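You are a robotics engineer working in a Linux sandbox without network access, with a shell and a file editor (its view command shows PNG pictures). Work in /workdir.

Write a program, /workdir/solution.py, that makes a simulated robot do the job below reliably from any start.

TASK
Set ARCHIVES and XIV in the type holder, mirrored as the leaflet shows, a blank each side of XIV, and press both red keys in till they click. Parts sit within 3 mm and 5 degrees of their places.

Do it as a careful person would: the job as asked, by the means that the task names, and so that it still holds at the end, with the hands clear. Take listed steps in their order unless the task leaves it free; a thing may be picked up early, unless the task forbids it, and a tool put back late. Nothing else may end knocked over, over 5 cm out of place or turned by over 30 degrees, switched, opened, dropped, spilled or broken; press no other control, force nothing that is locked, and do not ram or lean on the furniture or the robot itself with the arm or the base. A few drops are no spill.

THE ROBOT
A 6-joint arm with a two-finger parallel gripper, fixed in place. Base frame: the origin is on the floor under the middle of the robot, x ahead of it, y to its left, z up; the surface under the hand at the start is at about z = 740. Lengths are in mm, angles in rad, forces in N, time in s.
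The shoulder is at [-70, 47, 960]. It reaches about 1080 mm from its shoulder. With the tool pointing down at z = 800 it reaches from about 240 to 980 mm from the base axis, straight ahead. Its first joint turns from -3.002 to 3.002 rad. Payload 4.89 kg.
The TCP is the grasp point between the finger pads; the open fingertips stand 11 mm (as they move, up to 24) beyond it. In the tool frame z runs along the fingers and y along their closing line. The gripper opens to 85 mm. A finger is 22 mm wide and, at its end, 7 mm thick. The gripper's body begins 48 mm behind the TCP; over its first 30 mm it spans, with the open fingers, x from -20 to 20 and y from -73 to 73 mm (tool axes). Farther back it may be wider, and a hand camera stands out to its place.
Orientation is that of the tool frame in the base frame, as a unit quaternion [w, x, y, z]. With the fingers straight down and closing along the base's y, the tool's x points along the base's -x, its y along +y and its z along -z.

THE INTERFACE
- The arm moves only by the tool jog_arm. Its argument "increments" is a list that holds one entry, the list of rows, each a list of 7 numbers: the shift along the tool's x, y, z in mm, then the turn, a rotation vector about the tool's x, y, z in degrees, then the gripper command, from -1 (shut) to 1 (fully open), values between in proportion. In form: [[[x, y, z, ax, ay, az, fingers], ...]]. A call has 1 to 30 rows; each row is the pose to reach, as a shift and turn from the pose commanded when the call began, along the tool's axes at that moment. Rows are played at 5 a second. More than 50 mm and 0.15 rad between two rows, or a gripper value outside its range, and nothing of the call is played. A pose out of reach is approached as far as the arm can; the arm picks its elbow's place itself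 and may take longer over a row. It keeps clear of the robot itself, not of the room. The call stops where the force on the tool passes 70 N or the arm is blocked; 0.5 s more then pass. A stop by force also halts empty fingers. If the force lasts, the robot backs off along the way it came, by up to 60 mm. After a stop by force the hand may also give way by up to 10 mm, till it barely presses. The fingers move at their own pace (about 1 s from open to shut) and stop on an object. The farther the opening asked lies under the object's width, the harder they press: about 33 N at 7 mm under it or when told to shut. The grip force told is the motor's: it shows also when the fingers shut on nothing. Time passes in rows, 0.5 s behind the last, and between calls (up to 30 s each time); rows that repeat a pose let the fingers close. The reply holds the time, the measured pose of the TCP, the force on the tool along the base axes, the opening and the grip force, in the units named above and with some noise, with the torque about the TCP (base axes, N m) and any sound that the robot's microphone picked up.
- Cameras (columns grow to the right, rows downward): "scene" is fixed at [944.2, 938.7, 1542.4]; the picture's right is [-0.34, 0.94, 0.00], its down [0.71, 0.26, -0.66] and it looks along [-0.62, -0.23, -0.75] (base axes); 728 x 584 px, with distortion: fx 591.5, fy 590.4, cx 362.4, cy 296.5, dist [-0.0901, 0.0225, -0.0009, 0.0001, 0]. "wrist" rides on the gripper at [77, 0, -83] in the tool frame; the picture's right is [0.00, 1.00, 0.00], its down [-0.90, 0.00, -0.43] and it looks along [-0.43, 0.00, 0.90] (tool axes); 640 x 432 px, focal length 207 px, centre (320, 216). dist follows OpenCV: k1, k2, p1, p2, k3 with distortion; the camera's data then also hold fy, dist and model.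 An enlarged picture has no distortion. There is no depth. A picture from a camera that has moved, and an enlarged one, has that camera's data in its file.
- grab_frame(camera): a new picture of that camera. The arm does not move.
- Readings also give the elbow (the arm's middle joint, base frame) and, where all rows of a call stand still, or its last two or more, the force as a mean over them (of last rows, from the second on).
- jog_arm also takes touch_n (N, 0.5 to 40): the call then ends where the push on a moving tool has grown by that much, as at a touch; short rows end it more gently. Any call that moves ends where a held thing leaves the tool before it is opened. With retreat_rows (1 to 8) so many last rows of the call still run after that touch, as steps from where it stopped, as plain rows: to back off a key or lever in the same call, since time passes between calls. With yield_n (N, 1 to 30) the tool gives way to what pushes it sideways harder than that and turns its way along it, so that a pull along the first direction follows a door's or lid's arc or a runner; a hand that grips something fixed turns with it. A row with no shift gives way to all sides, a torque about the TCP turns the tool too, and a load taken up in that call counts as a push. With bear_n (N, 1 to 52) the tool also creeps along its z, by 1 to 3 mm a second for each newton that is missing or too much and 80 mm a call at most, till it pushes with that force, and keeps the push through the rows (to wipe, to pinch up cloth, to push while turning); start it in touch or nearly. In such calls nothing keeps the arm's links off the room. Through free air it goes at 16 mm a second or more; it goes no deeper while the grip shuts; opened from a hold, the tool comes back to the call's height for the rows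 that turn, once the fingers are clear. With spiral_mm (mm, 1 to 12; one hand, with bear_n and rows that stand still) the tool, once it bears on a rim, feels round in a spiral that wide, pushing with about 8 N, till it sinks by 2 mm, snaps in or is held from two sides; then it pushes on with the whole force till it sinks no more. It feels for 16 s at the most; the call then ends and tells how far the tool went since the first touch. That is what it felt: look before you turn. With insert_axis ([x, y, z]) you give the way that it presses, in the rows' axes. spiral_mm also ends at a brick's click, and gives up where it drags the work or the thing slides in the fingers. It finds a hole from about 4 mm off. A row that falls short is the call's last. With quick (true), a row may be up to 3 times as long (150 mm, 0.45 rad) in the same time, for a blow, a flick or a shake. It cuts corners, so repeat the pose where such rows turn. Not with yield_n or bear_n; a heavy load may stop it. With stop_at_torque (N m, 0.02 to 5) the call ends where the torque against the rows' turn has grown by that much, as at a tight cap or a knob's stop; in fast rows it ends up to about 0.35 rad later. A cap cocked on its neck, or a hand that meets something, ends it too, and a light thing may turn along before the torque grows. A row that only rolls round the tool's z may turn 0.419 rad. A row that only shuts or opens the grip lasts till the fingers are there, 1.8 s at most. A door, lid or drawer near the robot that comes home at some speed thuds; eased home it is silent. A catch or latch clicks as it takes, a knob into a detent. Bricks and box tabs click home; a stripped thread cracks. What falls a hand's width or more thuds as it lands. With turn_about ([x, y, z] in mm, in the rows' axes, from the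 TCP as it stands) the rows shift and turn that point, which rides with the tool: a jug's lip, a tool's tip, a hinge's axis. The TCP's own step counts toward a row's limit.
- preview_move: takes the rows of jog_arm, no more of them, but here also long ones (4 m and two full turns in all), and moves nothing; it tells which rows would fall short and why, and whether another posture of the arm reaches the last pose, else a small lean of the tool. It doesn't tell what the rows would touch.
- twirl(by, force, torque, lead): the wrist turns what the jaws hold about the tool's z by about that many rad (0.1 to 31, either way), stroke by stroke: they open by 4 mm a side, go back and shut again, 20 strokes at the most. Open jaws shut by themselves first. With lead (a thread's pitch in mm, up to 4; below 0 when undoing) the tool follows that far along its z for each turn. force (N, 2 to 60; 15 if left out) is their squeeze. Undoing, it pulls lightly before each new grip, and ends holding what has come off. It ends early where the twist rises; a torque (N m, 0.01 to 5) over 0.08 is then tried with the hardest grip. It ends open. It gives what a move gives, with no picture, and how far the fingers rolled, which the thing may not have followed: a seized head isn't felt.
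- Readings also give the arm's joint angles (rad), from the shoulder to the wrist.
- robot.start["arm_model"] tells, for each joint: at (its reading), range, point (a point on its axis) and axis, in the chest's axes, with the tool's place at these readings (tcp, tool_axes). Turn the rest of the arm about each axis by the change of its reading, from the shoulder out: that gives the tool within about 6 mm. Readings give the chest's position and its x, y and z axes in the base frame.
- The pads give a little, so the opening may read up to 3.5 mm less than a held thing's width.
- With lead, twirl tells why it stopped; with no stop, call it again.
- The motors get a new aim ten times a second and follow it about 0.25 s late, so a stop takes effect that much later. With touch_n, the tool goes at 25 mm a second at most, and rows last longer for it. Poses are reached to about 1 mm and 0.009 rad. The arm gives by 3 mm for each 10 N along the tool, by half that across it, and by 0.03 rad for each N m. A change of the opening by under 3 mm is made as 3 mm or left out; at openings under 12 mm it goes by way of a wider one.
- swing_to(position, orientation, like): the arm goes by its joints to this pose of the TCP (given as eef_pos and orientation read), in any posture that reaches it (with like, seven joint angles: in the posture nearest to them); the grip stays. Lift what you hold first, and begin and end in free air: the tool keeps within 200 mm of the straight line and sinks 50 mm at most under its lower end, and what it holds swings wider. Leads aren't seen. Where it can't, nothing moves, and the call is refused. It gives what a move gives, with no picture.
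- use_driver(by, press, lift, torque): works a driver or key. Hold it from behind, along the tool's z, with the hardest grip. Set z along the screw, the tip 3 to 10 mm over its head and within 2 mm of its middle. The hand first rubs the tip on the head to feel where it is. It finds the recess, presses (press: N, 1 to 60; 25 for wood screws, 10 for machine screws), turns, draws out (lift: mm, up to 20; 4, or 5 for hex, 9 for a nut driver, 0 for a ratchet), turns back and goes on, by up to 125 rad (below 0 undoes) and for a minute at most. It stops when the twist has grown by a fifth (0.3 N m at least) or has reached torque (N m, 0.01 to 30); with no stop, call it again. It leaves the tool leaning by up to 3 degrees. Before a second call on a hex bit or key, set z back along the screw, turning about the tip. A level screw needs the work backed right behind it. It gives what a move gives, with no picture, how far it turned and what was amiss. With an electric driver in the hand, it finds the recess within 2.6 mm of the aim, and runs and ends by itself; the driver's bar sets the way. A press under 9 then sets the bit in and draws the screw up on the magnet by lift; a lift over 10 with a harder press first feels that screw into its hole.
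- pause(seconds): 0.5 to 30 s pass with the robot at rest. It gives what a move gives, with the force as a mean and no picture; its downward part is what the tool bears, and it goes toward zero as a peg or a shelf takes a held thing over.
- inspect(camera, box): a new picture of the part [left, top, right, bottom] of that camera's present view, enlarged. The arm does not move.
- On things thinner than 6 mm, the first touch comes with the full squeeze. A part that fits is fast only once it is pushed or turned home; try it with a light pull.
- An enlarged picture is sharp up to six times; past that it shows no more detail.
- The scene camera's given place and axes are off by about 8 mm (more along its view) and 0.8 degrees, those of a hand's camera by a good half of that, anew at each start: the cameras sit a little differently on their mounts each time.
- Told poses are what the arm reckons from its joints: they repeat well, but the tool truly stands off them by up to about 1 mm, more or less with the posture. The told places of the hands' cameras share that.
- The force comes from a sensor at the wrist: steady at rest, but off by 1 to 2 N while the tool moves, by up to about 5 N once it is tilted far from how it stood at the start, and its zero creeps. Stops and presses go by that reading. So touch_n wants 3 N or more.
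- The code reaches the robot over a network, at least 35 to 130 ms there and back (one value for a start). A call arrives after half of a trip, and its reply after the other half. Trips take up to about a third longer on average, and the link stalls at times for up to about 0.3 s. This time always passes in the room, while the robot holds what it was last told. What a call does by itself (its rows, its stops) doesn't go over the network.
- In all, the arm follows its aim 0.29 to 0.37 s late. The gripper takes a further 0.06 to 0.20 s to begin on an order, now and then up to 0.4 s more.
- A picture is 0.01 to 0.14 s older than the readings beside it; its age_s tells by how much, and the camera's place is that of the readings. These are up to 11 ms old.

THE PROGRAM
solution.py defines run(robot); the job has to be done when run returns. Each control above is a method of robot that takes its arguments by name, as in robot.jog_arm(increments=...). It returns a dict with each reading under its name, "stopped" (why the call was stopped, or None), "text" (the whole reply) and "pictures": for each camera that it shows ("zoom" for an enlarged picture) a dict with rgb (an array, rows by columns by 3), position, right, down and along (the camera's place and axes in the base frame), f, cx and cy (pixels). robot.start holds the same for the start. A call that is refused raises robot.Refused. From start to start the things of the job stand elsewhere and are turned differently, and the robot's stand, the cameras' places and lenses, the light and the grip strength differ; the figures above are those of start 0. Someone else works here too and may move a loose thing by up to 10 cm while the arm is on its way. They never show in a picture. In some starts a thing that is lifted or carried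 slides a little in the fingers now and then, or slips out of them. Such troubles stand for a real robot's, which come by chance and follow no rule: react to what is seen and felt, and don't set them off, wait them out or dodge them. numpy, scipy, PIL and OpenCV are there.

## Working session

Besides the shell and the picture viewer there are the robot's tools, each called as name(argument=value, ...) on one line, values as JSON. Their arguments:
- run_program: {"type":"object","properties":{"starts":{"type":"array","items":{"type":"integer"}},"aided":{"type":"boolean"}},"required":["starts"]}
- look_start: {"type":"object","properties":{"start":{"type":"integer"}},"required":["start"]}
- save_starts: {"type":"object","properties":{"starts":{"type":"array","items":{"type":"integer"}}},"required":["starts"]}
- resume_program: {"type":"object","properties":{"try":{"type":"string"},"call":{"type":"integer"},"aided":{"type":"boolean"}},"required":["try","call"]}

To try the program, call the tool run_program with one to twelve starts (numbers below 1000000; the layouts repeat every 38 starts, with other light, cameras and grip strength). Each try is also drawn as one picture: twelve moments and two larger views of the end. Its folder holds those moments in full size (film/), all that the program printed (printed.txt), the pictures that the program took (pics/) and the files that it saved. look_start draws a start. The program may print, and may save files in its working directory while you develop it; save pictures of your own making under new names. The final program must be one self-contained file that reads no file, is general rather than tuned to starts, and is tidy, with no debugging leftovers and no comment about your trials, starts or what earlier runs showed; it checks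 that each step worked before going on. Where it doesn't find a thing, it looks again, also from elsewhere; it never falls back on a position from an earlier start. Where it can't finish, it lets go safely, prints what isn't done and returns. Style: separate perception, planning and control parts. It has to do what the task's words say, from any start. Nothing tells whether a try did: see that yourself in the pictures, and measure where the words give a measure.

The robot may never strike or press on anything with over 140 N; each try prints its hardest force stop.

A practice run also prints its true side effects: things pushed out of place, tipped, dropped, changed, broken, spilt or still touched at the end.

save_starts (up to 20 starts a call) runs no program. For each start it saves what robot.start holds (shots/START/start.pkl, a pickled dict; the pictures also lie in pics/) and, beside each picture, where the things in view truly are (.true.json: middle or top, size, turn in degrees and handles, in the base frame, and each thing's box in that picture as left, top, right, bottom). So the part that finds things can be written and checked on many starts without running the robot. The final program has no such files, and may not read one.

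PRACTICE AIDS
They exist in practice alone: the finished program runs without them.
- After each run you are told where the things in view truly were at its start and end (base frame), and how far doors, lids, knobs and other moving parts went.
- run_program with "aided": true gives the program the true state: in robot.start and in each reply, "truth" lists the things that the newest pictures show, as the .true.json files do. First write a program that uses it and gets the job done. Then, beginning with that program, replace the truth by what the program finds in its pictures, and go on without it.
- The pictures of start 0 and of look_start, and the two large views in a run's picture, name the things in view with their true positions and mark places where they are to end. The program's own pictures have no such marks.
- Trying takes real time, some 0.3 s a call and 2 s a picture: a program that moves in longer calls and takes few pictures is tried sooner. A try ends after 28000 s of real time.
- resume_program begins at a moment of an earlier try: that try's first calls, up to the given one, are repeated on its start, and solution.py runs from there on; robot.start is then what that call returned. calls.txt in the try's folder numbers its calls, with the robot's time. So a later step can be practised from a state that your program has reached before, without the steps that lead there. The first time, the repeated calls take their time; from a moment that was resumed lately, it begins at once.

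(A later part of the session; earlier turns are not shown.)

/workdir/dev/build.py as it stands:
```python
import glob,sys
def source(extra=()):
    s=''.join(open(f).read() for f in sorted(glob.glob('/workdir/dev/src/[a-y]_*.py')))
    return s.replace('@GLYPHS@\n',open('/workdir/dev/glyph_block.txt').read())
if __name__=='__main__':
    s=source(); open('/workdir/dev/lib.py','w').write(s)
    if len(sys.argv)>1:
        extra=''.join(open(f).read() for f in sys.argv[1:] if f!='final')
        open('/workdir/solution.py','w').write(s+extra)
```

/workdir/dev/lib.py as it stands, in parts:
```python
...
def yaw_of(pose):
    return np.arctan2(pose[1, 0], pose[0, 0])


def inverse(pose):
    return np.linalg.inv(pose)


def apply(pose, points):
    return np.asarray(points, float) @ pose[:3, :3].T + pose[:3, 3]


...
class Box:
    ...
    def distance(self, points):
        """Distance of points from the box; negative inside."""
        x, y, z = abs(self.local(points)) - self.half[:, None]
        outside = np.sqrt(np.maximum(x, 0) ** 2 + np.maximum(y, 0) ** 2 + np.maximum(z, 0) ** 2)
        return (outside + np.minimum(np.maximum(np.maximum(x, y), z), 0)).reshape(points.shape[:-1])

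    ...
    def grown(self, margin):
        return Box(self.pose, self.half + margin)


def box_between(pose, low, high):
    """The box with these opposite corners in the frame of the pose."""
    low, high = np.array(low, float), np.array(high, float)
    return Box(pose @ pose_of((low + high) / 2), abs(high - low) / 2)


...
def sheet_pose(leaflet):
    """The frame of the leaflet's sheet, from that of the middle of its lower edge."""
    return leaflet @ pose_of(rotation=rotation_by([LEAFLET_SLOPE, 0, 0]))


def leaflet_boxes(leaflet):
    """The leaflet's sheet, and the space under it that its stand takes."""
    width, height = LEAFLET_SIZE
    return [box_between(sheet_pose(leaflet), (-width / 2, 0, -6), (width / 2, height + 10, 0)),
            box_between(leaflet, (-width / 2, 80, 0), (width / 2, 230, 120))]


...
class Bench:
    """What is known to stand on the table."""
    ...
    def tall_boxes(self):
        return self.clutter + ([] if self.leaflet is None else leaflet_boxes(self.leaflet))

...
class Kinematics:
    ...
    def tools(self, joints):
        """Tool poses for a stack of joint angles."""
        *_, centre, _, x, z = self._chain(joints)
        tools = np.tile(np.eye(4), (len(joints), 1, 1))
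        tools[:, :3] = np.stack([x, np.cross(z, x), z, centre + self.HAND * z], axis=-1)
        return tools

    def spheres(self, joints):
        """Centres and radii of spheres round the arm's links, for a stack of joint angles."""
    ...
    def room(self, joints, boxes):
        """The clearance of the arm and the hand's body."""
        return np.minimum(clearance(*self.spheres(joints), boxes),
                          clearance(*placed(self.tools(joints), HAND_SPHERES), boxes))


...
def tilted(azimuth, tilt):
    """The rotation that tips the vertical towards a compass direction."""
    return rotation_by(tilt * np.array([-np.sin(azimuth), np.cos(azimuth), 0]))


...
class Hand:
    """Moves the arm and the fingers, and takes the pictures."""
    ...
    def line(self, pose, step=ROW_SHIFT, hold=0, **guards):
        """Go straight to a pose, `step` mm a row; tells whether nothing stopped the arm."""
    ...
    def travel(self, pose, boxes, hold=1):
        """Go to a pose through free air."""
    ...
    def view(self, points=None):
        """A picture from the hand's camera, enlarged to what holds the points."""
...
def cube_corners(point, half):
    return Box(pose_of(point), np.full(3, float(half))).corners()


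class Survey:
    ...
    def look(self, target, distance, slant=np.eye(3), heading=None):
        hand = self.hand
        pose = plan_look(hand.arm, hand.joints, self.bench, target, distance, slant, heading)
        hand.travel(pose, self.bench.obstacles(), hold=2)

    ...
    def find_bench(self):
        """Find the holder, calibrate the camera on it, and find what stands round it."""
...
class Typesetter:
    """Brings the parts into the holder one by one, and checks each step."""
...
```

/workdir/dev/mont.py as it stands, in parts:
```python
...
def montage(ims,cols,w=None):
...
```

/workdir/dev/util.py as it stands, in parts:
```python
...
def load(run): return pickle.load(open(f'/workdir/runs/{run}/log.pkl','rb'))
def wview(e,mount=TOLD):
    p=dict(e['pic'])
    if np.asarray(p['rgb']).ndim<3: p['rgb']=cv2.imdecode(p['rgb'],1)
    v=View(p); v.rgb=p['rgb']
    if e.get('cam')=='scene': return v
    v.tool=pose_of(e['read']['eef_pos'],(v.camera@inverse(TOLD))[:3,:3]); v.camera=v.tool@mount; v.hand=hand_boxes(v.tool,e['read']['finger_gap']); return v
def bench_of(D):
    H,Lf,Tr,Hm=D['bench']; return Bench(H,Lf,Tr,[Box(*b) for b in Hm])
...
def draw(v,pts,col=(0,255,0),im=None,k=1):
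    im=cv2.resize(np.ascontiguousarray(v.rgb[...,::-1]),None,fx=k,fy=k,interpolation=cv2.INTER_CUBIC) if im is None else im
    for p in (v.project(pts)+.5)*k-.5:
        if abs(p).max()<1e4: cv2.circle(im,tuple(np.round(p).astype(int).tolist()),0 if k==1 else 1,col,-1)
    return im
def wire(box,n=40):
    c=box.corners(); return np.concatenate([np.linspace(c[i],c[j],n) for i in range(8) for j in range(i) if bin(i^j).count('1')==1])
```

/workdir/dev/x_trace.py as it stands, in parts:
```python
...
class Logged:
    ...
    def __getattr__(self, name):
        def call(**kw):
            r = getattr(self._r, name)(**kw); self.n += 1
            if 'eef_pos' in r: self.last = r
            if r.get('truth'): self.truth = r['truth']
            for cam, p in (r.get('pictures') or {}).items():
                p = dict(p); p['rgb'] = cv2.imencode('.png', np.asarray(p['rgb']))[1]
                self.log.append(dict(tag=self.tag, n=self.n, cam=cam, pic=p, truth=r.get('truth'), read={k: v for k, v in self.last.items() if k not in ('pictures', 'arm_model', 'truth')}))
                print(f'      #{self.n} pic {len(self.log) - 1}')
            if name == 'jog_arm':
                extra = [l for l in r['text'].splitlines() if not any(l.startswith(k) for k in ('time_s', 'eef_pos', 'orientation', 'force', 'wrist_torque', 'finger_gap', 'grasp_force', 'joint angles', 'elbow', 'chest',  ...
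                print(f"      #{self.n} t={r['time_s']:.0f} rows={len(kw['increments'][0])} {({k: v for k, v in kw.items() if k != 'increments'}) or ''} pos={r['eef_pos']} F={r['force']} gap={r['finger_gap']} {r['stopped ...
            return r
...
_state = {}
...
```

View /workdir/start0/pics/000_scene.png

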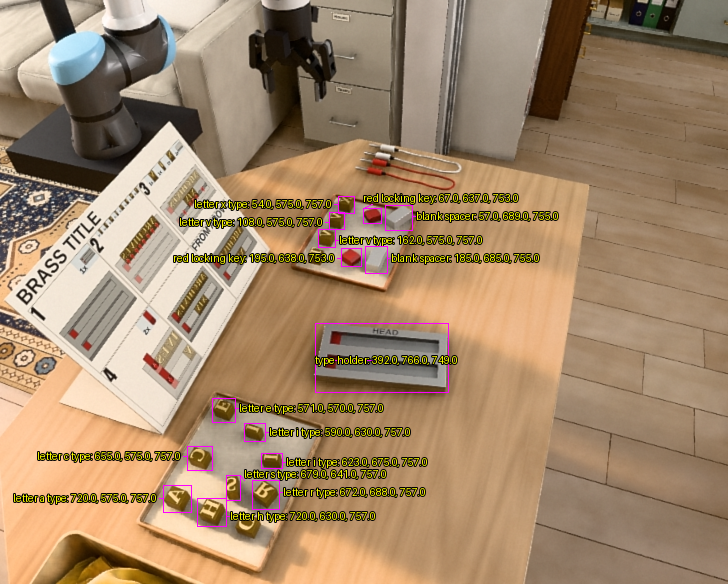

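```bash
cd /workdir && cat runs/013_start39/printed.txt; cat runs/013_start4/calls.txt | head -150 | cut -c1-220
```

```text
leaflet [257.87 482.37 740.  ] 176.54505084080063 ['stopped', 'text', 'time_s', 'eef_pos', 'orientation', 'force', 'mean force', 'wrist_torque', 'finger_gap', 'grasp_force', 'joint angles', 'elbow', "joints allow a turn about the tool's z of", 'chest position', 'chest axes', 'truth', 'pictures']
elbow CONTACT at model 3.9 (aim 5.0, by tool 4.2) 15 [192.35 251.11  59.95] ['the forearm leant on something, up to 5 N']
upper CONTACT at model -4.4 (aim -4.4, by tool -4.2) 4 [198.87 355.63   1.41] ['the upper arm leant on something, up to 8 N']
fore CONTACT at model 5.5 (aim 6.2, by tool 5.9) 5 [ 61.94 364.53  10.3 ] ['the forearm leant on something, up to 5 N']
upper corner CONTACT at model -8.2 (aim -7.4, by tool -7.9) 5 [241.86 334.28  11.81] ['the upper arm leant on something, up to 6 N']
elbow-left the arm did not get through
fore corner CONTACT at model 0.3 (aim -1.3, by tool 0.0) 24 [-233.2   341.3     5.34] ['the forearm leant on something, up to 5 N']
elbow corner CONTACT at model -4.4 (aim -4.1, by tool -4.2) 15 [226.24 236.32  48.98] ['the forearm leant on something, up to 12 N']
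1 0.2 s grab_frame
2 2.9 s jog_arm
3 5.9 s jog_arm
4 6.0 s grab_frame
5 9.0 s jog_arm
6 9.1 s grab_frame
7 12.1 s jog_arm
8 12.2 s grab_frame
9 22.8 s jog_arm
10 22.9 s inspect
11 25.9 s jog_arm
12 26.1 s inspect
13 29.2 s jog_arm
14 29.3 s inspect
15 32.3 s jog_arm
16 32.4 s inspect
17 35.4 s jog_arm
18 35.5 s inspect
19 70.7 s jog_arm
20 71.9 s jog_arm
21 73.1 s jog_arm
22 74.5 s jog_arm
23 79.2 s jog_arm
24 80.4 s jog_arm
25 81.6 s jog_arm
26 83.2 s jog_arm
27 86.3 s jog_arm
28 87.5 s jog_arm
29 88.7 s jog_arm
30 90.1 s jog_arm
31 92.5 s jog_arm
32 93.7 s jog_arm
33 94.9 s jog_arm
34 96.1 s jog_arm
35 97.4 s jog_arm
36 98.6 s jog_arm
37 99.8 s jog_arm
38 101.0 s jog_arm
39 102.2 s jog_arm
40 103.4 s jog_arm
41 104.6 s jog_arm
42 105.8 s jog_arm
43 107.0 s jog_arm
44 108.2 s jog_arm
45 110.0 s jog_arm
46 114.3 s jog_arm
47 116.5 s jog_arm
48 118.5 s jog_arm
49 119.7 s jog_arm
50 120.9 s jog_arm
51 122.1 s jog_arm
52 123.3 s jog_arm
53 124.5 s jog_arm
54 125.7 s jog_arm
55 126.9 s jog_arm
56 128.1 s jog_arm
57 129.3 s jog_arm
58 130.5 s jog_arm
59 131.7 s jog_arm
60 132.9 s jog_arm
61 134.1 s jog_arm
62 135.3 s jog_arm
63 136.5 s jog_arm
64 137.7 s jog_arm
65 138.9 s jog_arm
66 140.1 s jog_arm
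67 141.3 s jog_arm
68 142.5 s jog_arm
69 143.7 s jog_arm
70 144.9 s jog_arm
71 147.9 s jog_arm
72 149.5 s jog_arm
73 150.7 s jog_arm
74 151.8 s jog_arm
75 153.0 s jog_arm
76 154.2 s jog_arm
77 155.4 s jog_arm
78 156.6 s jog_arm
79 157.8 s jog_arm
80 159.0 s jog_arm
81 160.2 s jog_arm
82 161.4 s jog_arm
83 162.6 s jog_arm
84 163.8 s jog_arm
85 165.0 s jog_arm
86 166.2 s jog_arm
87 167.4 s jog_arm
88 168.5 s jog_arm
89 169.7 s jog_arm
90 170.9 s jog_arm
91 172.2 s jog_arm
92 173.3 s jog_arm
93 174.5 s jog_arm
94 175.7 s jog_arm
95 178.5 s jog_arm
```

View /workdir/runs/013_start4/film.png

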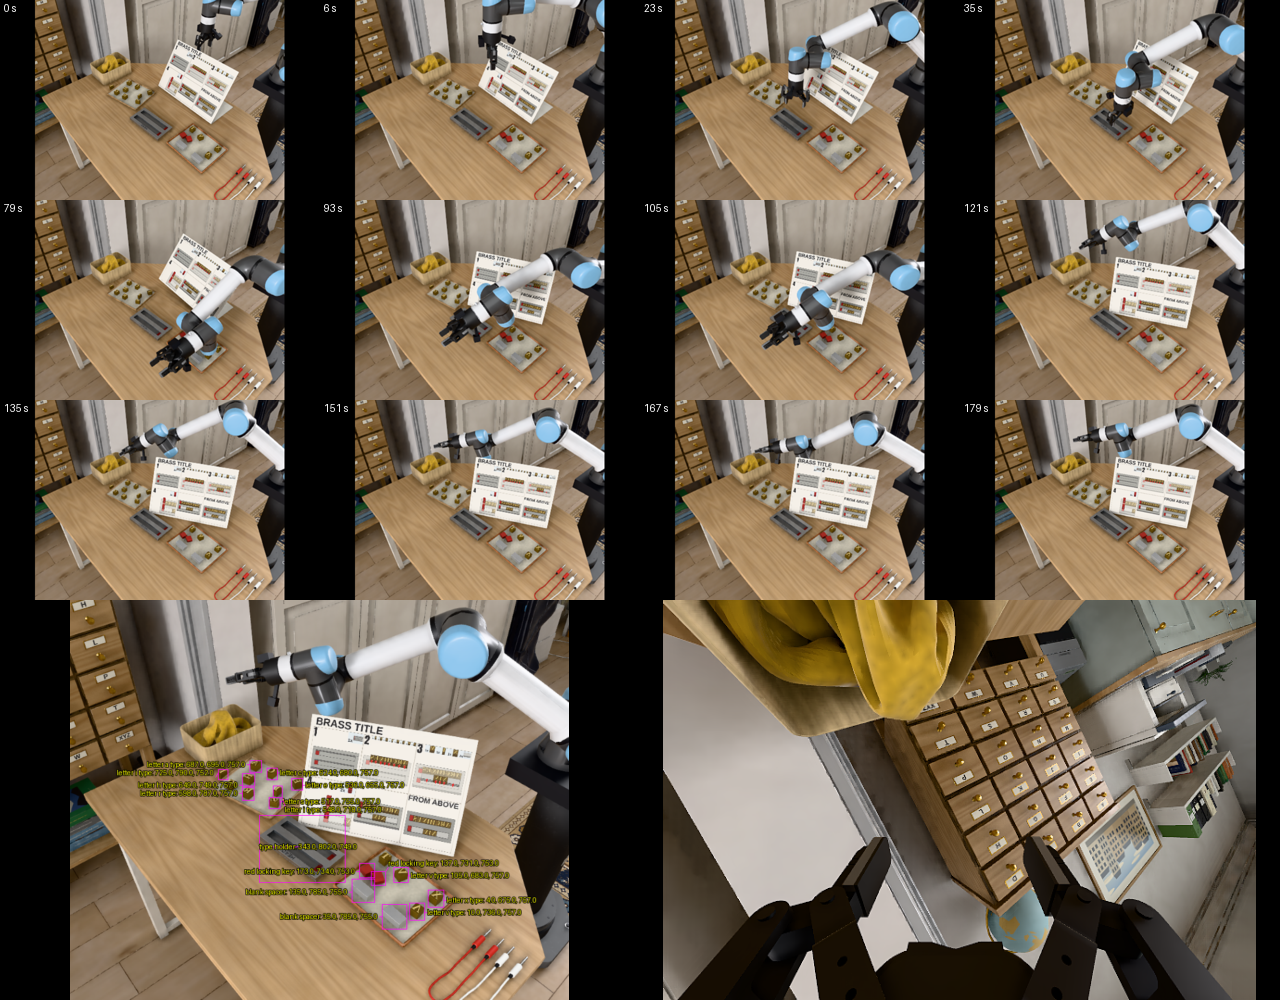

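View /workdir/runs/013_start39/film.png

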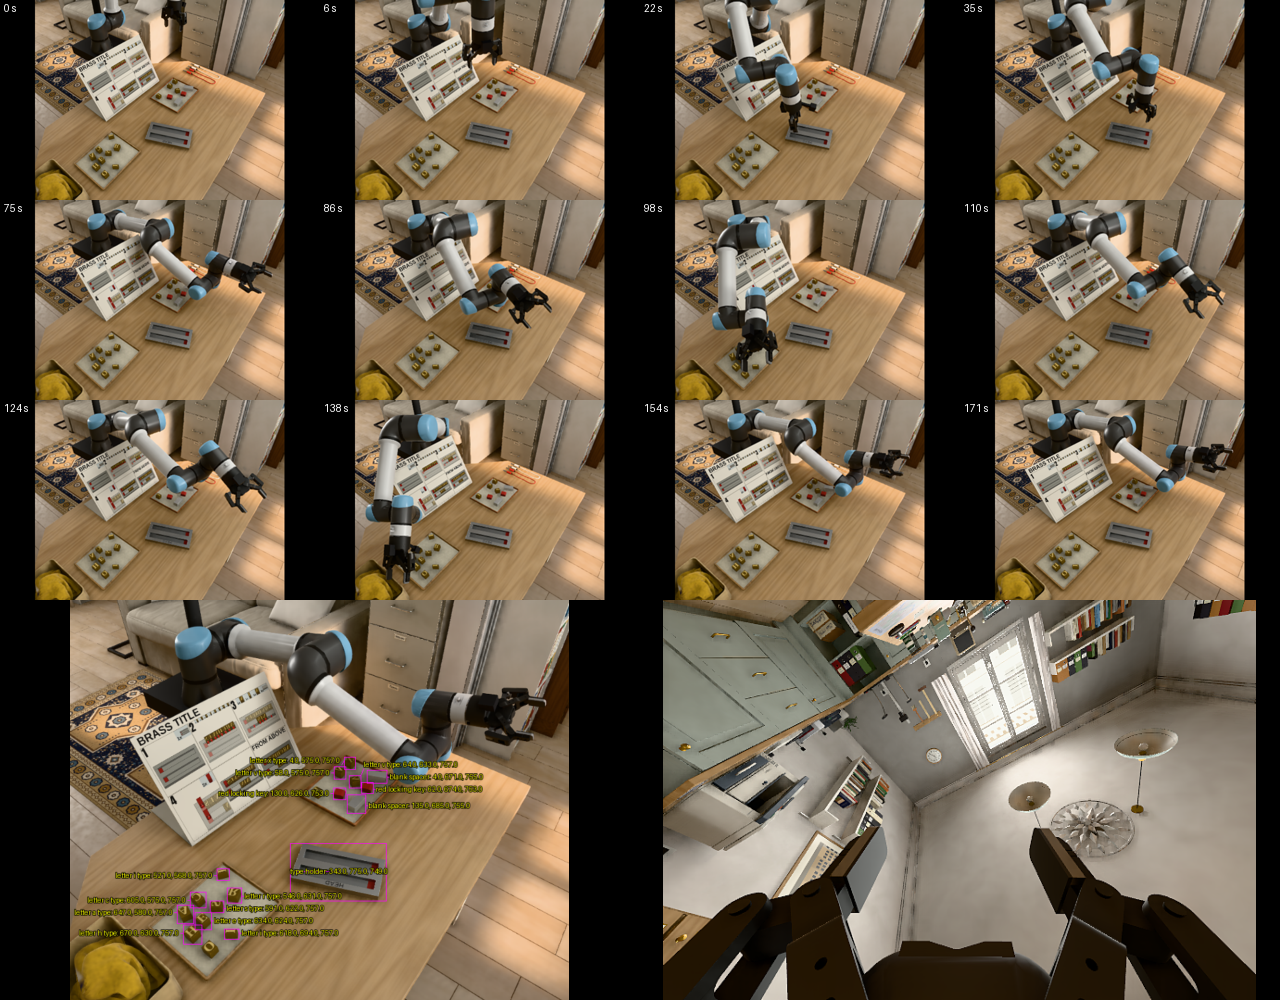

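```bash
cd /workdir && ls runs/013_start4/film runs/013_start39/film; cut -c1-60 runs/013_start39/calls.txt | tr '\n' ';' | cut -c1-2000; python3 - <<'E'
import pickle
s=pickle.load(open('/workdir/shots/1/start.pkl','rb'))
print(s.keys()); 
import pprint; pprint.pprint(s['arm_model'],width=200,compact=True)
E
```

```text
runs/013_start39/film:
00_0s.png
01_6s.png
02_22s.png
03_35s.png
04_75s.png
05_86s.png
06_98s.png
07_110s.png
08_124s.png
09_138s.png
10_154s.png
11_171s.png

runs/013_start4/film:
00_0s.png
01_6s.png
02_23s.png
03_35s.png
04_79s.png
05_93s.png
06_105s.png
07_121s.png
08_135s.png
09_151s.png
10_167s.png
11_179s.png
1 0.2 s grab_frame;2 2.7 s jog_arm;3 5.8 s jog_arm;4 5.9 s grab_frame;5 9.0 s jog_arm;6 9.1 s grab_frame;7 12.1 s jog_arm;8 12.1 s grab_frame;9 22.4 s jog_arm;10 22.4 s inspect;11 25.4 s jog_arm;12 25.4 s inspect;13 28.4 s jog_arm;14 28.5 s inspect;15 31.5 s jog_arm;16 31.5 s inspect;17 34.5 s jog_arm;18 34.6 s inspect;19 69.9 s jog_arm;20 71.1 s jog_arm;21 72.2 s jog_arm;22 73.3 s jog_arm;23 75.5 s jog_arm;24 78.2 s jog_arm;25 79.4 s jog_arm;26 80.5 s jog_arm;27 81.7 s jog_arm;28 82.8 s jog_arm;29 83.9 s jog_arm;30 85.1 s jog_arm;31 86.2 s jog_arm;32 87.3 s jog_arm;33 88.5 s jog_arm;34 89.6 s jog_arm;35 90.8 s jog_arm;36 91.9 s jog_arm;37 93.9 s jog_arm;38 96.8 s jog_arm;39 98.0 s jog_arm;40 99.1 s jog_arm;41 100.6 s jog_arm;42 104.4 s jog_arm;43 105.5 s jog_arm;44 106.7 s jog_arm;45 107.8 s jog_arm;46 108.9 s jog_arm;47 110.1 s jog_arm;48 111.2 s jog_arm;49 112.3 s jog_arm;50 113.5 s jog_arm;51 114.6 s jog_arm;52 115.9 s jog_arm;53 117.0 s jog_arm;54 118.2 s jog_arm;55 119.3 s jog_arm;56 120.4 s jog_arm;57 121.6 s jog_arm;58 123.9 s jog_arm;59 129.1 s jog_arm;60 131.0 s jog_arm;61 133.8 s jog_arm;62 134.9 s jog_arm;63 136.1 s jog_arm;64 137.2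 s jog_arm;65 138.3 s jog_arm;66 139.5 s jog_arm;67 140.6 s jog_arm;68 141.8 s jog_arm;69 142.9 s jog_arm;70 144.0 s jog_arm;71 145.8 s jog_arm;72 151.9 s jog_arm;73 154.3 s jog_arm;74 155.5 s jog_arm;75 156.6 s jog_arm;76 157.8 s jog_arm;77 158.9 s jog_arm;78 160.1 s jog_arm;79 161.2 s jog_arm;80 162.3 s jog_arm;81 163.5 s jog_arm;82 164.6 s jog_arm;83 165.8 s jog_arm;84 166.9 s jog_arm;85 168.1 s jog_arm;86 170.8 s jog_arm;
dict_keys(['stopped', 'text', 'time_s', 'eef_pos', 'orientation', 'force', 'wrist_torque', 'finger_gap', 'grasp_force', 'joint angles', 'elbow', 'chest position', 'chest axes', 'pictures', 'arm_model'])
{'at': [1.70082, -0.08936, 0.0, 1.83155, 1.74009, 1.56835, 1.70117],
 'axis': [[0.0, 0.0, 1.0], [-0.9916, -0.1297, 0.0], [0.0, 0.0, 0.0], [-0.9916, -0.1297, 0.0], [0.9916, 0.1297, 0.0], [0.1297, -0.9916, 0.0021], [-0.0021, -0.0024, -1.0]],
 'point': [[60.0, 0.0, 0.0], [-76.8, -17.9, 0.0], [-76.8, -17.9, 0.0], [58.0, -38.5, 423.3], [7.9, 344.5, 356.5], [-118.0, 328.0, 356.5], [-131.2, 426.9, 256.2]],
 'range': [[-2.96706, 2.96706], [-1.65806, 1.95477], [0.0, 0.0], [0.03491, 2.86234], [-1.15192, 4.76475], [-2.96706, 2.96706], [-3.05433, 3.05433]],
 'slides': [False, False, False, False, False, False, False],
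 'tcp': [-131.5, 426.6, 114.2],
 'tool_axes': [[-1.0, 0.0004, 0.0021], [0.0004, 1.0, -0.0024], [-0.0021, -0.0024, -1.0]]}
```

```bash
cd /workdir/dev && cat mont.py && cat > t_leaf2.py <<'E'
from util import *
D=load('012_start1'); b=bench_of(D); ims=[]
for e in D['log'][1:4]:
    v=wview(e,D['mount']); ims.append(draw(v,wire(leaflet_boxes(b.leaflet)[0],60),k=2))
e=D['log'][0]; v=wview(e); ims.append(cv2.resize(draw(v,wire(leaflet_boxes(b.leaflet)[0],60),k=2)[0:864,0:1280],(1280,864)))
cv2.imwrite('m.png',cv2.resize(np.vstack([np.hstack(ims[:2]),np.hstack(ims[2:])]),None,fx=.7,fy=.7,interpolation=cv2.INTER_AREA))
E
python3 t_leaf2.py
```

```text
import sys,cv2,numpy as np
def montage(ims,cols,w=None):
    if w: ims=[cv2.resize(i,(w,int(i.shape[0]*w/i.shape[1])),interpolation=cv2.INTER_AREA) for i in ims]
    h=max(i.shape[0] for i in ims); ww=max(i.shape[1] for i in ims)
    rows=(len(ims)+cols-1)//cols
    o=np.zeros((rows*h,cols*ww,3),np.uint8)
    for k,i in enumerate(ims):
        if i.ndim==2: i=cv2.cvtColor(i,cv2.COLOR_GRAY2BGR)
        o[k//cols*h:k//cols*h+i.shape[0],k%cols*ww:k%cols*ww+i.shape[1]]=i
    return o
if __name__=='__main__':
    cv2.imwrite(sys.argv[1],montage([cv2.imread(f) for f in sys.argv[4:]],int(sys.argv[2]),int(sys.argv[3])))
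```

View /workdir/dev/m.png

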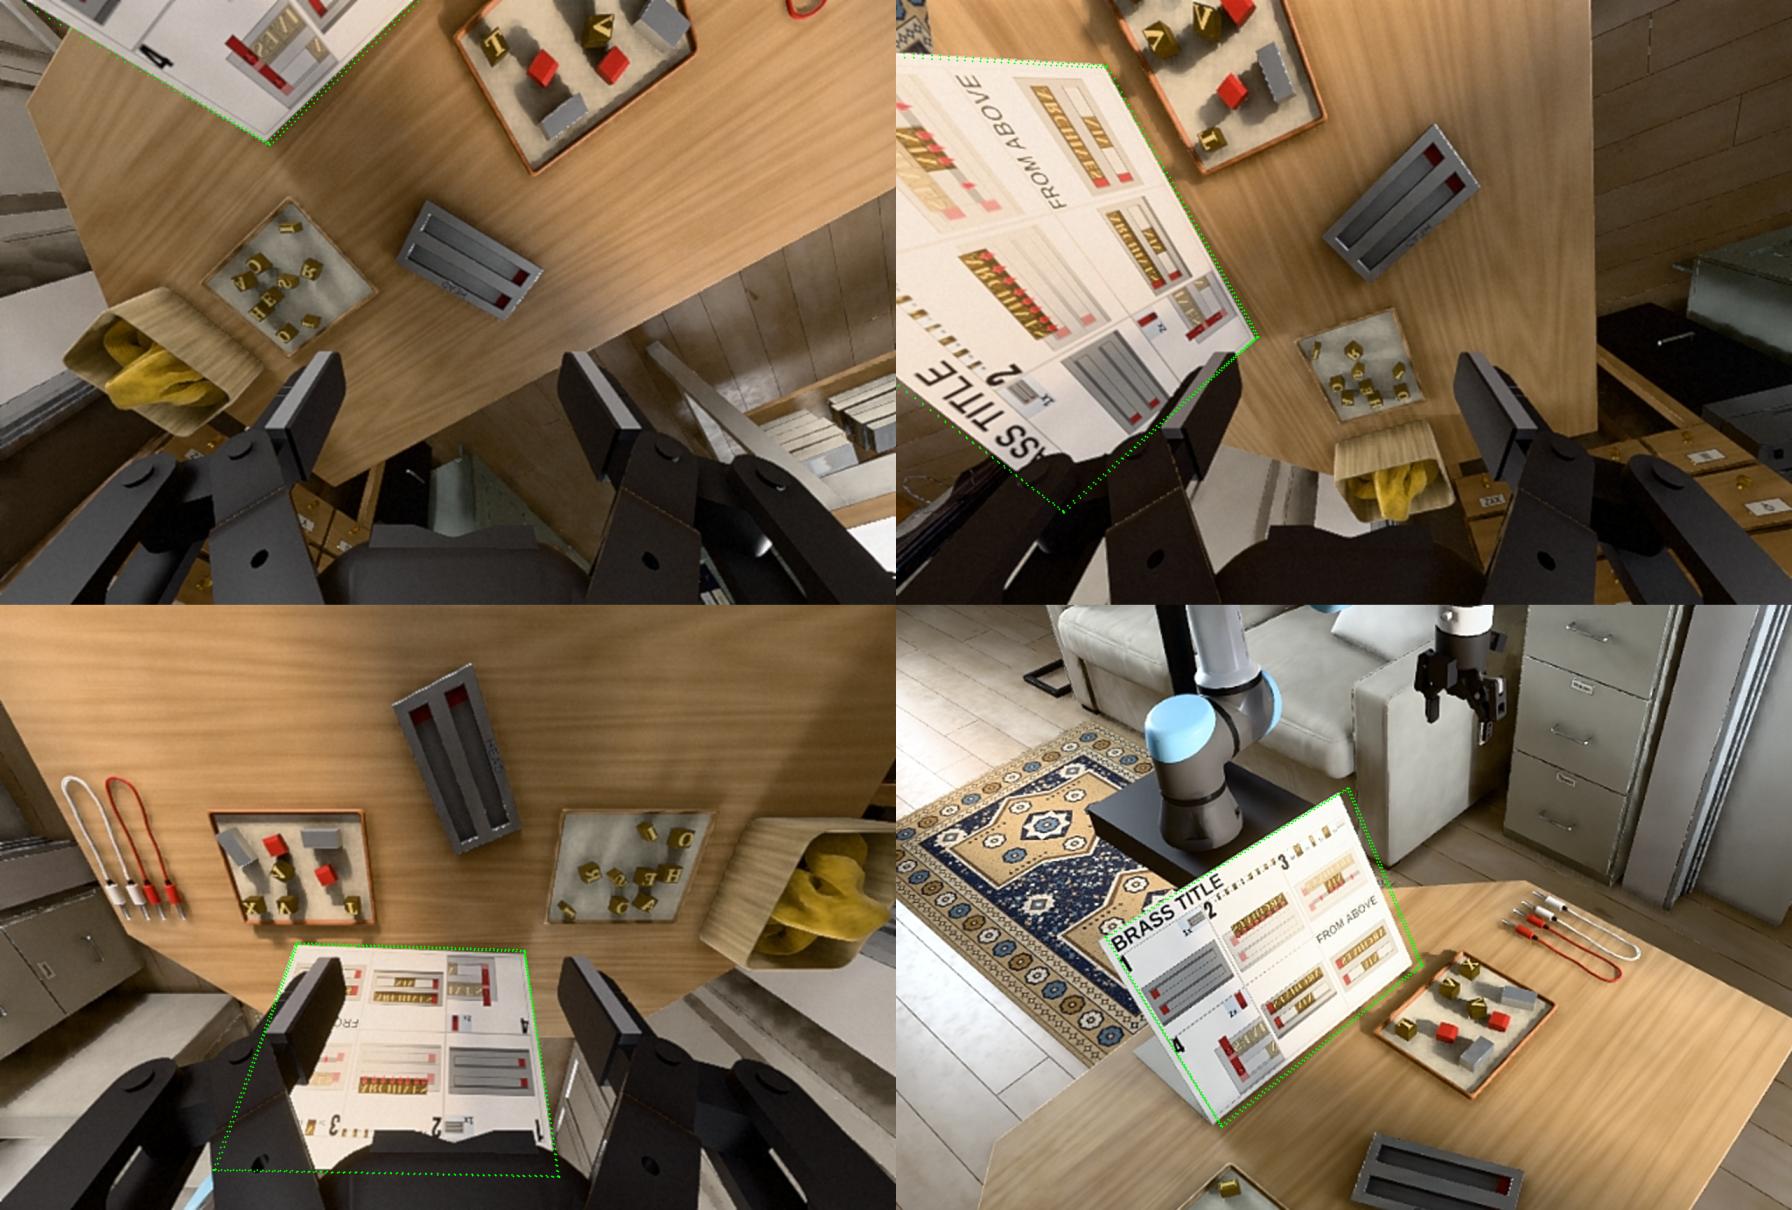

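```bash
cd /workdir && sed -i "s/'chest', 'mean force'))\]/'chest', 'mean force', 'joints allow'))]/" dev/x_trace.py && cat > dev/x_leaf.py <<'E'

def run(robot):
    hand = Hand(robot); _state['setter'] = st = Typesetter(hand); sv = st.survey; sv.find_bench(); b = sv.bench; arm = hand.arm
    print('leaflet', b.leaflet[:3, 3], np.degrees(yaw_of(b.leaflet)))
    S = sheet_pose(b.leaflet); mid = apply(S, (0, 170, 0)); front = yaw_of(b.leaflet) - np.pi / 2
    corners = apply(S, [(-210, 306, 0), (210, 306, 0), (-210, 6, 0), (210, 6, 0)])
    def measure(azs):
        for az in azs:
            try: sv.look(mid, 330, tilted(front + az, 0.7))
            except Trouble as e: print(e); continue
            robot.tag = 'leafwide'; hand.view(); robot.tag = 'leafzoom'
            for c in corners[:4 if len(azs) > 1 else 2]: hand.view(cube_corners(c, 25))
    measure((-0.7, 0, 0.7))
    sheet = leaflet_boxes(b.leaflet)[0]
    def gap(q):
        c, r = arm.spheres(q[None]); d = sheet.distance(c[0]) - r; k = d.argmin()
        return d[k], k, apply(inverse(sheet_pose(b.leaflet)), c[0, k])
    rng = np.random.default_rng(1); wanted = {}
    for _ in range(3000):
        q = np.array([rng.uniform(0.3, 1.7), 1.0, rng.uniform(0.45, 1.3), rng.uniform(2.3, 3.3), 1.57, 0.5])
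        while gap(q)[0] > 0 and q[1] < 1.7: q[1] += 0.02; q[3] += 0.02
        d, k, p = gap(q); T = arm.tools(q[None])[0]
        if q[1] >= 1.7 or T[2, 3] < 830 or d < -10 or arm.room(q[None], b.clutter)[0] < 12 or abs(p[0]) > 190: continue
        name = ('upper' if k < 9 else 'elbow' if k < 16 else 'fore-a' if k < 23 else 'fore-b' if k < 35 else None)
        if name: wanted.setdefault(name, q)
    for name, q in sorted(wanted.items()):
        down = np.array([0, 1, 0, 1, 0, 0]); q = q.copy(); hi = q.copy()
        while gap(q)[0] < 16: q -= 0.002 * down
        while gap(hi)[0] < 60: hi -= 0.002 * down
        try: hand.travel(arm.tools(hi[None])[0], [x.grown(20) for x in b.tall_boxes()])
        except Trouble as e: print(name, e); continue
        hand.line(arm.tools(q[None])[0], step=10, hold=1)
        for i in range(22):
            d0 = gap(q)[0]
            while gap(q)[0] > d0 - 1.0 and q[1] < 1.8: q += 0.0003 * down
            hand.line(arm.tools(q[None])[0], hold=1)
            text = hand.reading['text']; d, k, p = gap(np.array(hand.joints))
            if 'leant' in text or hand.reading['stopped']:
                print('RESULT', name, 'CONTACT at model %.1f' % d, k, p, list(hand.joints), [l for l in text.splitlines() if 'leant' in l or 'block' in l]); break
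        else: print('RESULT', name, 'no contact down to %.1f' % d, k, p)
        hand.line(arm.tools(hi[None])[0], step=10, hold=1)
        _o = Bench.obstacles; Bench.obstacles = lambda self, without=None: [x.grown(15) for x in self.tall_boxes()]
        measure((0,)); Bench.obstacles = _o
_run = run
def run(robot):
    import sys, io
    robot = _state['robot'] = Logged(robot); out = sys.stdout; sys.stdout = buf = io.StringIO()
    try: _run(robot)
    except Exception: traceback.print_exc(file=sys.stdout)
    sys.stdout = out; open('trace.txt', 'w').write(buf.getvalue())
    print('\n'.join(l for l in buf.getvalue().splitlines() if 'RESULT' in l or 'leaflet' in l or 'Error' in l or 'leant' in l))
    s = _state['setter']; b = s.bench
    pickle.dump(dict(log=robot.log, mount=s.hand.mount, base=s.hand.arm.base, bench=(b.holder, b.leaflet, b.trays, [(c.pose, c.half) for c in b.clutter]), parts=[]), open('log.pkl', 'wb'))
E
python3 dev/build.py dev/x_trace.py dev/x_leaf.py
```

```text
(no output)
```

run_program(starts=[4,22], aided=true)

```text
start 4: the program ran to its end; ended at 140 s after 79 calls; force stops 0; side effects: none; picture: runs/014_start4/film.png
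truly, at the start (base frame, mm): type holder middle [343.0, 801.0, 749.0], turned 4.0 degrees; letter a type middle [680.0, 689.0, 757.0], turned -168.0 degrees; letter r type middle [594.0, 784.0, 757.0], turned -168.0 degrees; letter c type middle [617.0, 676.0, 757.0], turned -168.0 degrees; letter h type middle [643.0, 744.0, 757.0], turned -75.0 degrees; letter i type middle [724.0, 790.0, 752.0], turned -2.0 degrees; letter v type middle [10.0, 736.0, 757.0], turned 4.0 degrees; letter e type middle [528.0, 653.0, 757.0], turned 162.0 degrees; letter s type middle [511.0, 754.0, 757.0], turned 119.0 degrees; blank spacer middle [135.0, 785.0, 755.0], turned 180.0 degrees; letter x type middle [4.0, 675.0, 757.0], turned 180.0 degrees; letter i type middle [542.0, 716.0, 757.0], turned -168.0 degrees; letter v type middle [105.0, 683.0, 757.0], turned 165.0 degrees; blank spacer middle [35.0, 785.0, 755.0], turned 180.0 degrees; red locking key middle [137.0, 731.0, 753.0], turned 161.0 degrees; red locking key middle [173.0, 734.0, 753.0], turned -21.0 degrees
truly, at the end (base frame, mm): type holder middle [343.0, 801.0, 749.0], turned 4.0 degrees; letter a type middle [680.0, 690.0, 757.0], turned -168.0 degrees; letter r type middle [594.0, 784.0, 757.0], turned -168.0 degrees; letter c type middle [617.0, 676.0, 757.0], turned -168.0 degrees; letter h type middle [643.0, 744.0, 757.0], turned -75.0 degrees; letter i type middle [724.0, 790.0, 752.0], turned -2.0 degrees; letter v type middle [10.0, 736.0, 757.0], turned 4.0 degrees; letter e type middle [528.0, 653.0, 757.0], turned 162.0 degrees; letter s type middle [511.0, 754.0, 757.0], turned 119.0 degrees; blank spacer middle [135.0, 785.0, 755.0], turned -180.0 degrees; letter x type middle [4.0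, 675.0, 757.0], turned -180.0 degrees; letter i type middle [542.0, 716.0, 757.0], turned -168.0 degrees; letter v type middle [105.0, 683.0, 757.0], turned 165.0 degrees; blank spacer middle [35.0, 785.0, 755.0], turned -180.0 degrees; red locking key middle [137.0, 731.0, 753.0], turned 162.0 degrees; red locking key middle [173.0, 734.0, 753.0], turned -21.0 degrees
   find_bench -> mount d=[ 1.71 -1.17 -4.5 ] r=[-0.2  0.   0.3] holder [342.6 800.4 758.1] 4.3 leaflet [346.1 566.5 740. ] trays ([ 84.5 724.2 740. ],[605.7 724.4 740. ]) clutter 2
leaflet [346.09 566.54 740.  ] 179.10123189479359
      #51 t=90 rows=3  pos=[836.3, 710.4, 938.8] F=[-1.4, -0.1, 0.7] gap=85.1  the upper arm leant on something, up to 64 N | hardest press of base, trunk or arm so far: 62 N
RESULT elbow CONTACT at model 3.8 10 [ 26.25 362.17 -35.26] [np.float64(0.614), np.float64(1.382), np.float64(0.546), np.float64(3.248), np.float64(1.574), np.float64(0.496)] ['the upper arm leant on something, up to 64 N']
      #66 t=117 rows=2  pos=[574.0, 920.9, 980.5] F=[-1.5, -0.3, 0.7] gap=85.1  the forearm leant on something, up to 7 N | hardest press of base, trunk or arm so far: 62 N
RESULT fore-a CONTACT at model 8.7 22 [-22.57 345.98  31.37] [np.float64(0.934), np.float64(1.262), np.float64(0.564), np.float64(2.967), np.float64(1.567), np.float64(0.501)] ['the forearm leant on something, up to 7 N']
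      #67 t=120 rows=10  pos=[568.1, 915.3, 1060.9] F=[-1.7, 0.0, 0.3] gap=85.1  the forearm leant on something, up to 7 N | hardest press of base, trunk or arm so far: 62 N
      #73 t=132 rows=8  pos=[642.4, 763.6, 882.8] F=[-0.9, -0.5, 0.2] gap=85.1  the forearm leant on something, up to 68 N | hardest press of base, trunk or arm so far: 68 N
      #74 t=134 rows=2  pos=[643.9, 770.0, 896.9] F=[-1.1, -0.2, -0.2] gap=85.1 stopped in row 2: the arm was blocked (forearm on something outside); the commanded pose is now the measured one the forearm leant on something, up to 81 N | hardest press of base, trunk or arm so far: 80 N | stops so far: 1 | stopped in row 2: the arm was blocked (forearm on something outside); the commanded pose is now the measured one
RESULT fore-b CONTACT at model 35.4 29 [-149.76  355.53   58.81] [np.float64(0.785), np.float64(1.049), np.float64(0.873), np.float64(2.536), np.float64(1.576), np.float64(0.506)] ['the forearm leant on something, up to 81 N', 'stopped in row 2: the arm was blocked (forearm on something outside); the commanded pose is now the measured one']
      #75 t=135 rows=5  pos=[636.5, 757.0, 927.1] F=[-1.1, -0.3, 0.1] gap=85.1  the forearm leant on something, up to 15 N | hardest press of base, trunk or arm so far: 80 N | stops so far: 1

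start 22: the program ran to its end; ended at 159 s after 95 calls; force stops 0; side effects: none; picture: runs/014_start22/film.png
truly, at the start (base frame, mm): type holder middle [840.0, 453.0, 749.0], turned -100.0 degrees; letter a type middle [972.0, 65.0, 757.0], turned 60.0 degrees; letter r type middle [953.0, 192.0, 757.0], turned 164.0 degrees; letter c type middle [905.0, 120.0, 757.0], turned 135.0 degrees; letter h type middle [990.0, 113.0, 757.0], turned 135.0 degrees; letter i type middle [872.0, 227.0, 757.0], turned -30.0 degrees; letter v type middle [556.0, 469.0, 757.0], turned 135.0 degrees; letter e type middle [859.0, 166.0, 757.0], turned 135.0 degrees; letter s type middle [909.0, 257.0, 757.0], turned -172.0 degrees; blank spacer middle [651.0, 530.0, 755.0], turned 135.0 degrees; letter x type middle [535.0, 565.0, 757.0], turned -44.0 degrees; letter i type middle [944.0, 141.0, 757.0], turned -59.0 degrees; letter v type middle [473.0, 554.0, 757.0], turned 92.0 degrees; blank spacer middle [540.0, 624.0, 755.0], turned 45.0 degrees; red locking key middle [643.0, 462.0, 753.0], turned 152.0 degrees; red locking key middle [591.0, 590.0, 753.0], turned 104.0 degrees
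truly, at the end (base frame, mm): type holder middle [840.0, 453.0, 749.0], turned -100.0 degrees; letter a type middle [972.0, 65.0, 757.0], turned 60.0 degrees; letter r type middle [953.0, 192.0, 757.0], turned 164.0 degrees; letter c type middle [905.0, 120.0, 757.0], turned 135.0 degrees; letter h type middle [990.0, 113.0, 757.0], turned 135.0 degrees; letter i type middle [872.0, 227.0, 757.0], turned -30.0 degrees; letter v type middle [556.0, 469.0, 757.0], turned 135.0 degrees; letter e type middle [859.0, 166.0, 757.0], turned 135.0 degrees; letter s type middle [909.0, 257.0, 757.0], turned -172.0 degrees; blank spacer middle [651.0, 530.0, 755.0], turned 135.0 degrees; letter x type middle [535.0, 565.0, 757.0], turned -44.0 degrees; letter i type middle [944.0, 141.0, 757.0], turned -59.0 degrees; letter v type middle [473.0, 554.0, 757.0], turned 92.0 degrees; blank spacer middle [540.0, 624.0, 755.0], turned 45.0 degrees; red locking key middle [643.0, 462.0, 753.0], turned 152.0 degrees; red locking key middle [591.0, 590.0, 753.0], turned 104.0 degrees
      #13 t=28 rows=7  pos=[891.3, 407.9, 831.9] F=[0.2, 0.0, -1.3] gap=85.2  the upper arm leant on something, up to 14 N
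      #15 t=33 rows=23  pos=[741.6, 508.4, 884.9] F=[0.2, 0.0, 0.6] gap=85.2  the upper arm leant on something, up to 7 N
   find_bench -> mount d=[-4.42 -2.51  1.7 ] r=[ 0.1  0.3 -0.1] holder [840.1 451.9 758. ] -100.5 leaflet [671.7 232.8 740. ] trays ([579.6 529.7 740. ],[941.2 153.7 740. ]) clutter 2
leaflet [671.74 232.85 740.  ] 140.32561735723135
      #61 t=110 rows=2  pos=[911.5, 492.5, 869.6] F=[-1.0, 1.9, -0.3] gap=85.2  the forearm leant on something, up to 10 N
RESULT fore-a CONTACT at model -7.0 22 [ 93.43 318.75  30.76] [np.float64(0.387), np.float64(1.216), np.float64(0.995), np.float64(3.377), np.float64(1.571), np.float64(0.497)] ['the forearm leant on something, up to 10 N']
      #62 t=114 rows=14  pos=[916.4, 493.9, 997.3] F=[-2.0, 1.6, -0.5] gap=85.2  the forearm leant on something, up to 9 N
      #90 t=151 rows=2  pos=[933.2, 445.9, 894.6] F=[-2.3, 1.3, -0.5] gap=85.2  the forearm leant on something, up to 4 N
RESULT fore-b CONTACT at model -6.9 23 [ 63.84 322.71  29.5 ] [np.float64(0.333), np.float64(1.18), np.float64(1.023), np.float64(3.398), np.float64(1.564), np.float64(0.503)] ['the forearm leant on something, up to 4 N']
      #91 t=154 rows=14  pos=[933.7, 446.1, 1020.2] F=[-2.3, 1.3, -0.4] gap=85.2  the forearm leant on something, up to 4 N
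```

```bash
cd /workdir/dev && cat > t_leaf3.py <<'E'
from util import *
D=load(sys.argv[1]); b=bench_of(D); ims=[]
S=sheet_pose(b.leaflet); box=box_between(S,(-210,6,0),(210,306,0))
L=[e for e in D['log'] if e['tag'].startswith('leaf')]
for e in L[:24]:
    v=wview(e,D['mount']); im=draw(v,wire(box,200 if e['tag']=='leafzoom' else 60)); cv2.putText(im,str(e['n']),(5,30),0,1,(255,0,255),2); ims.append(im)
cv2.imwrite('m.png',montage(ims,5,380))
E
python3 t_leaf3.py 014_start22
```

```text
(no output)
```

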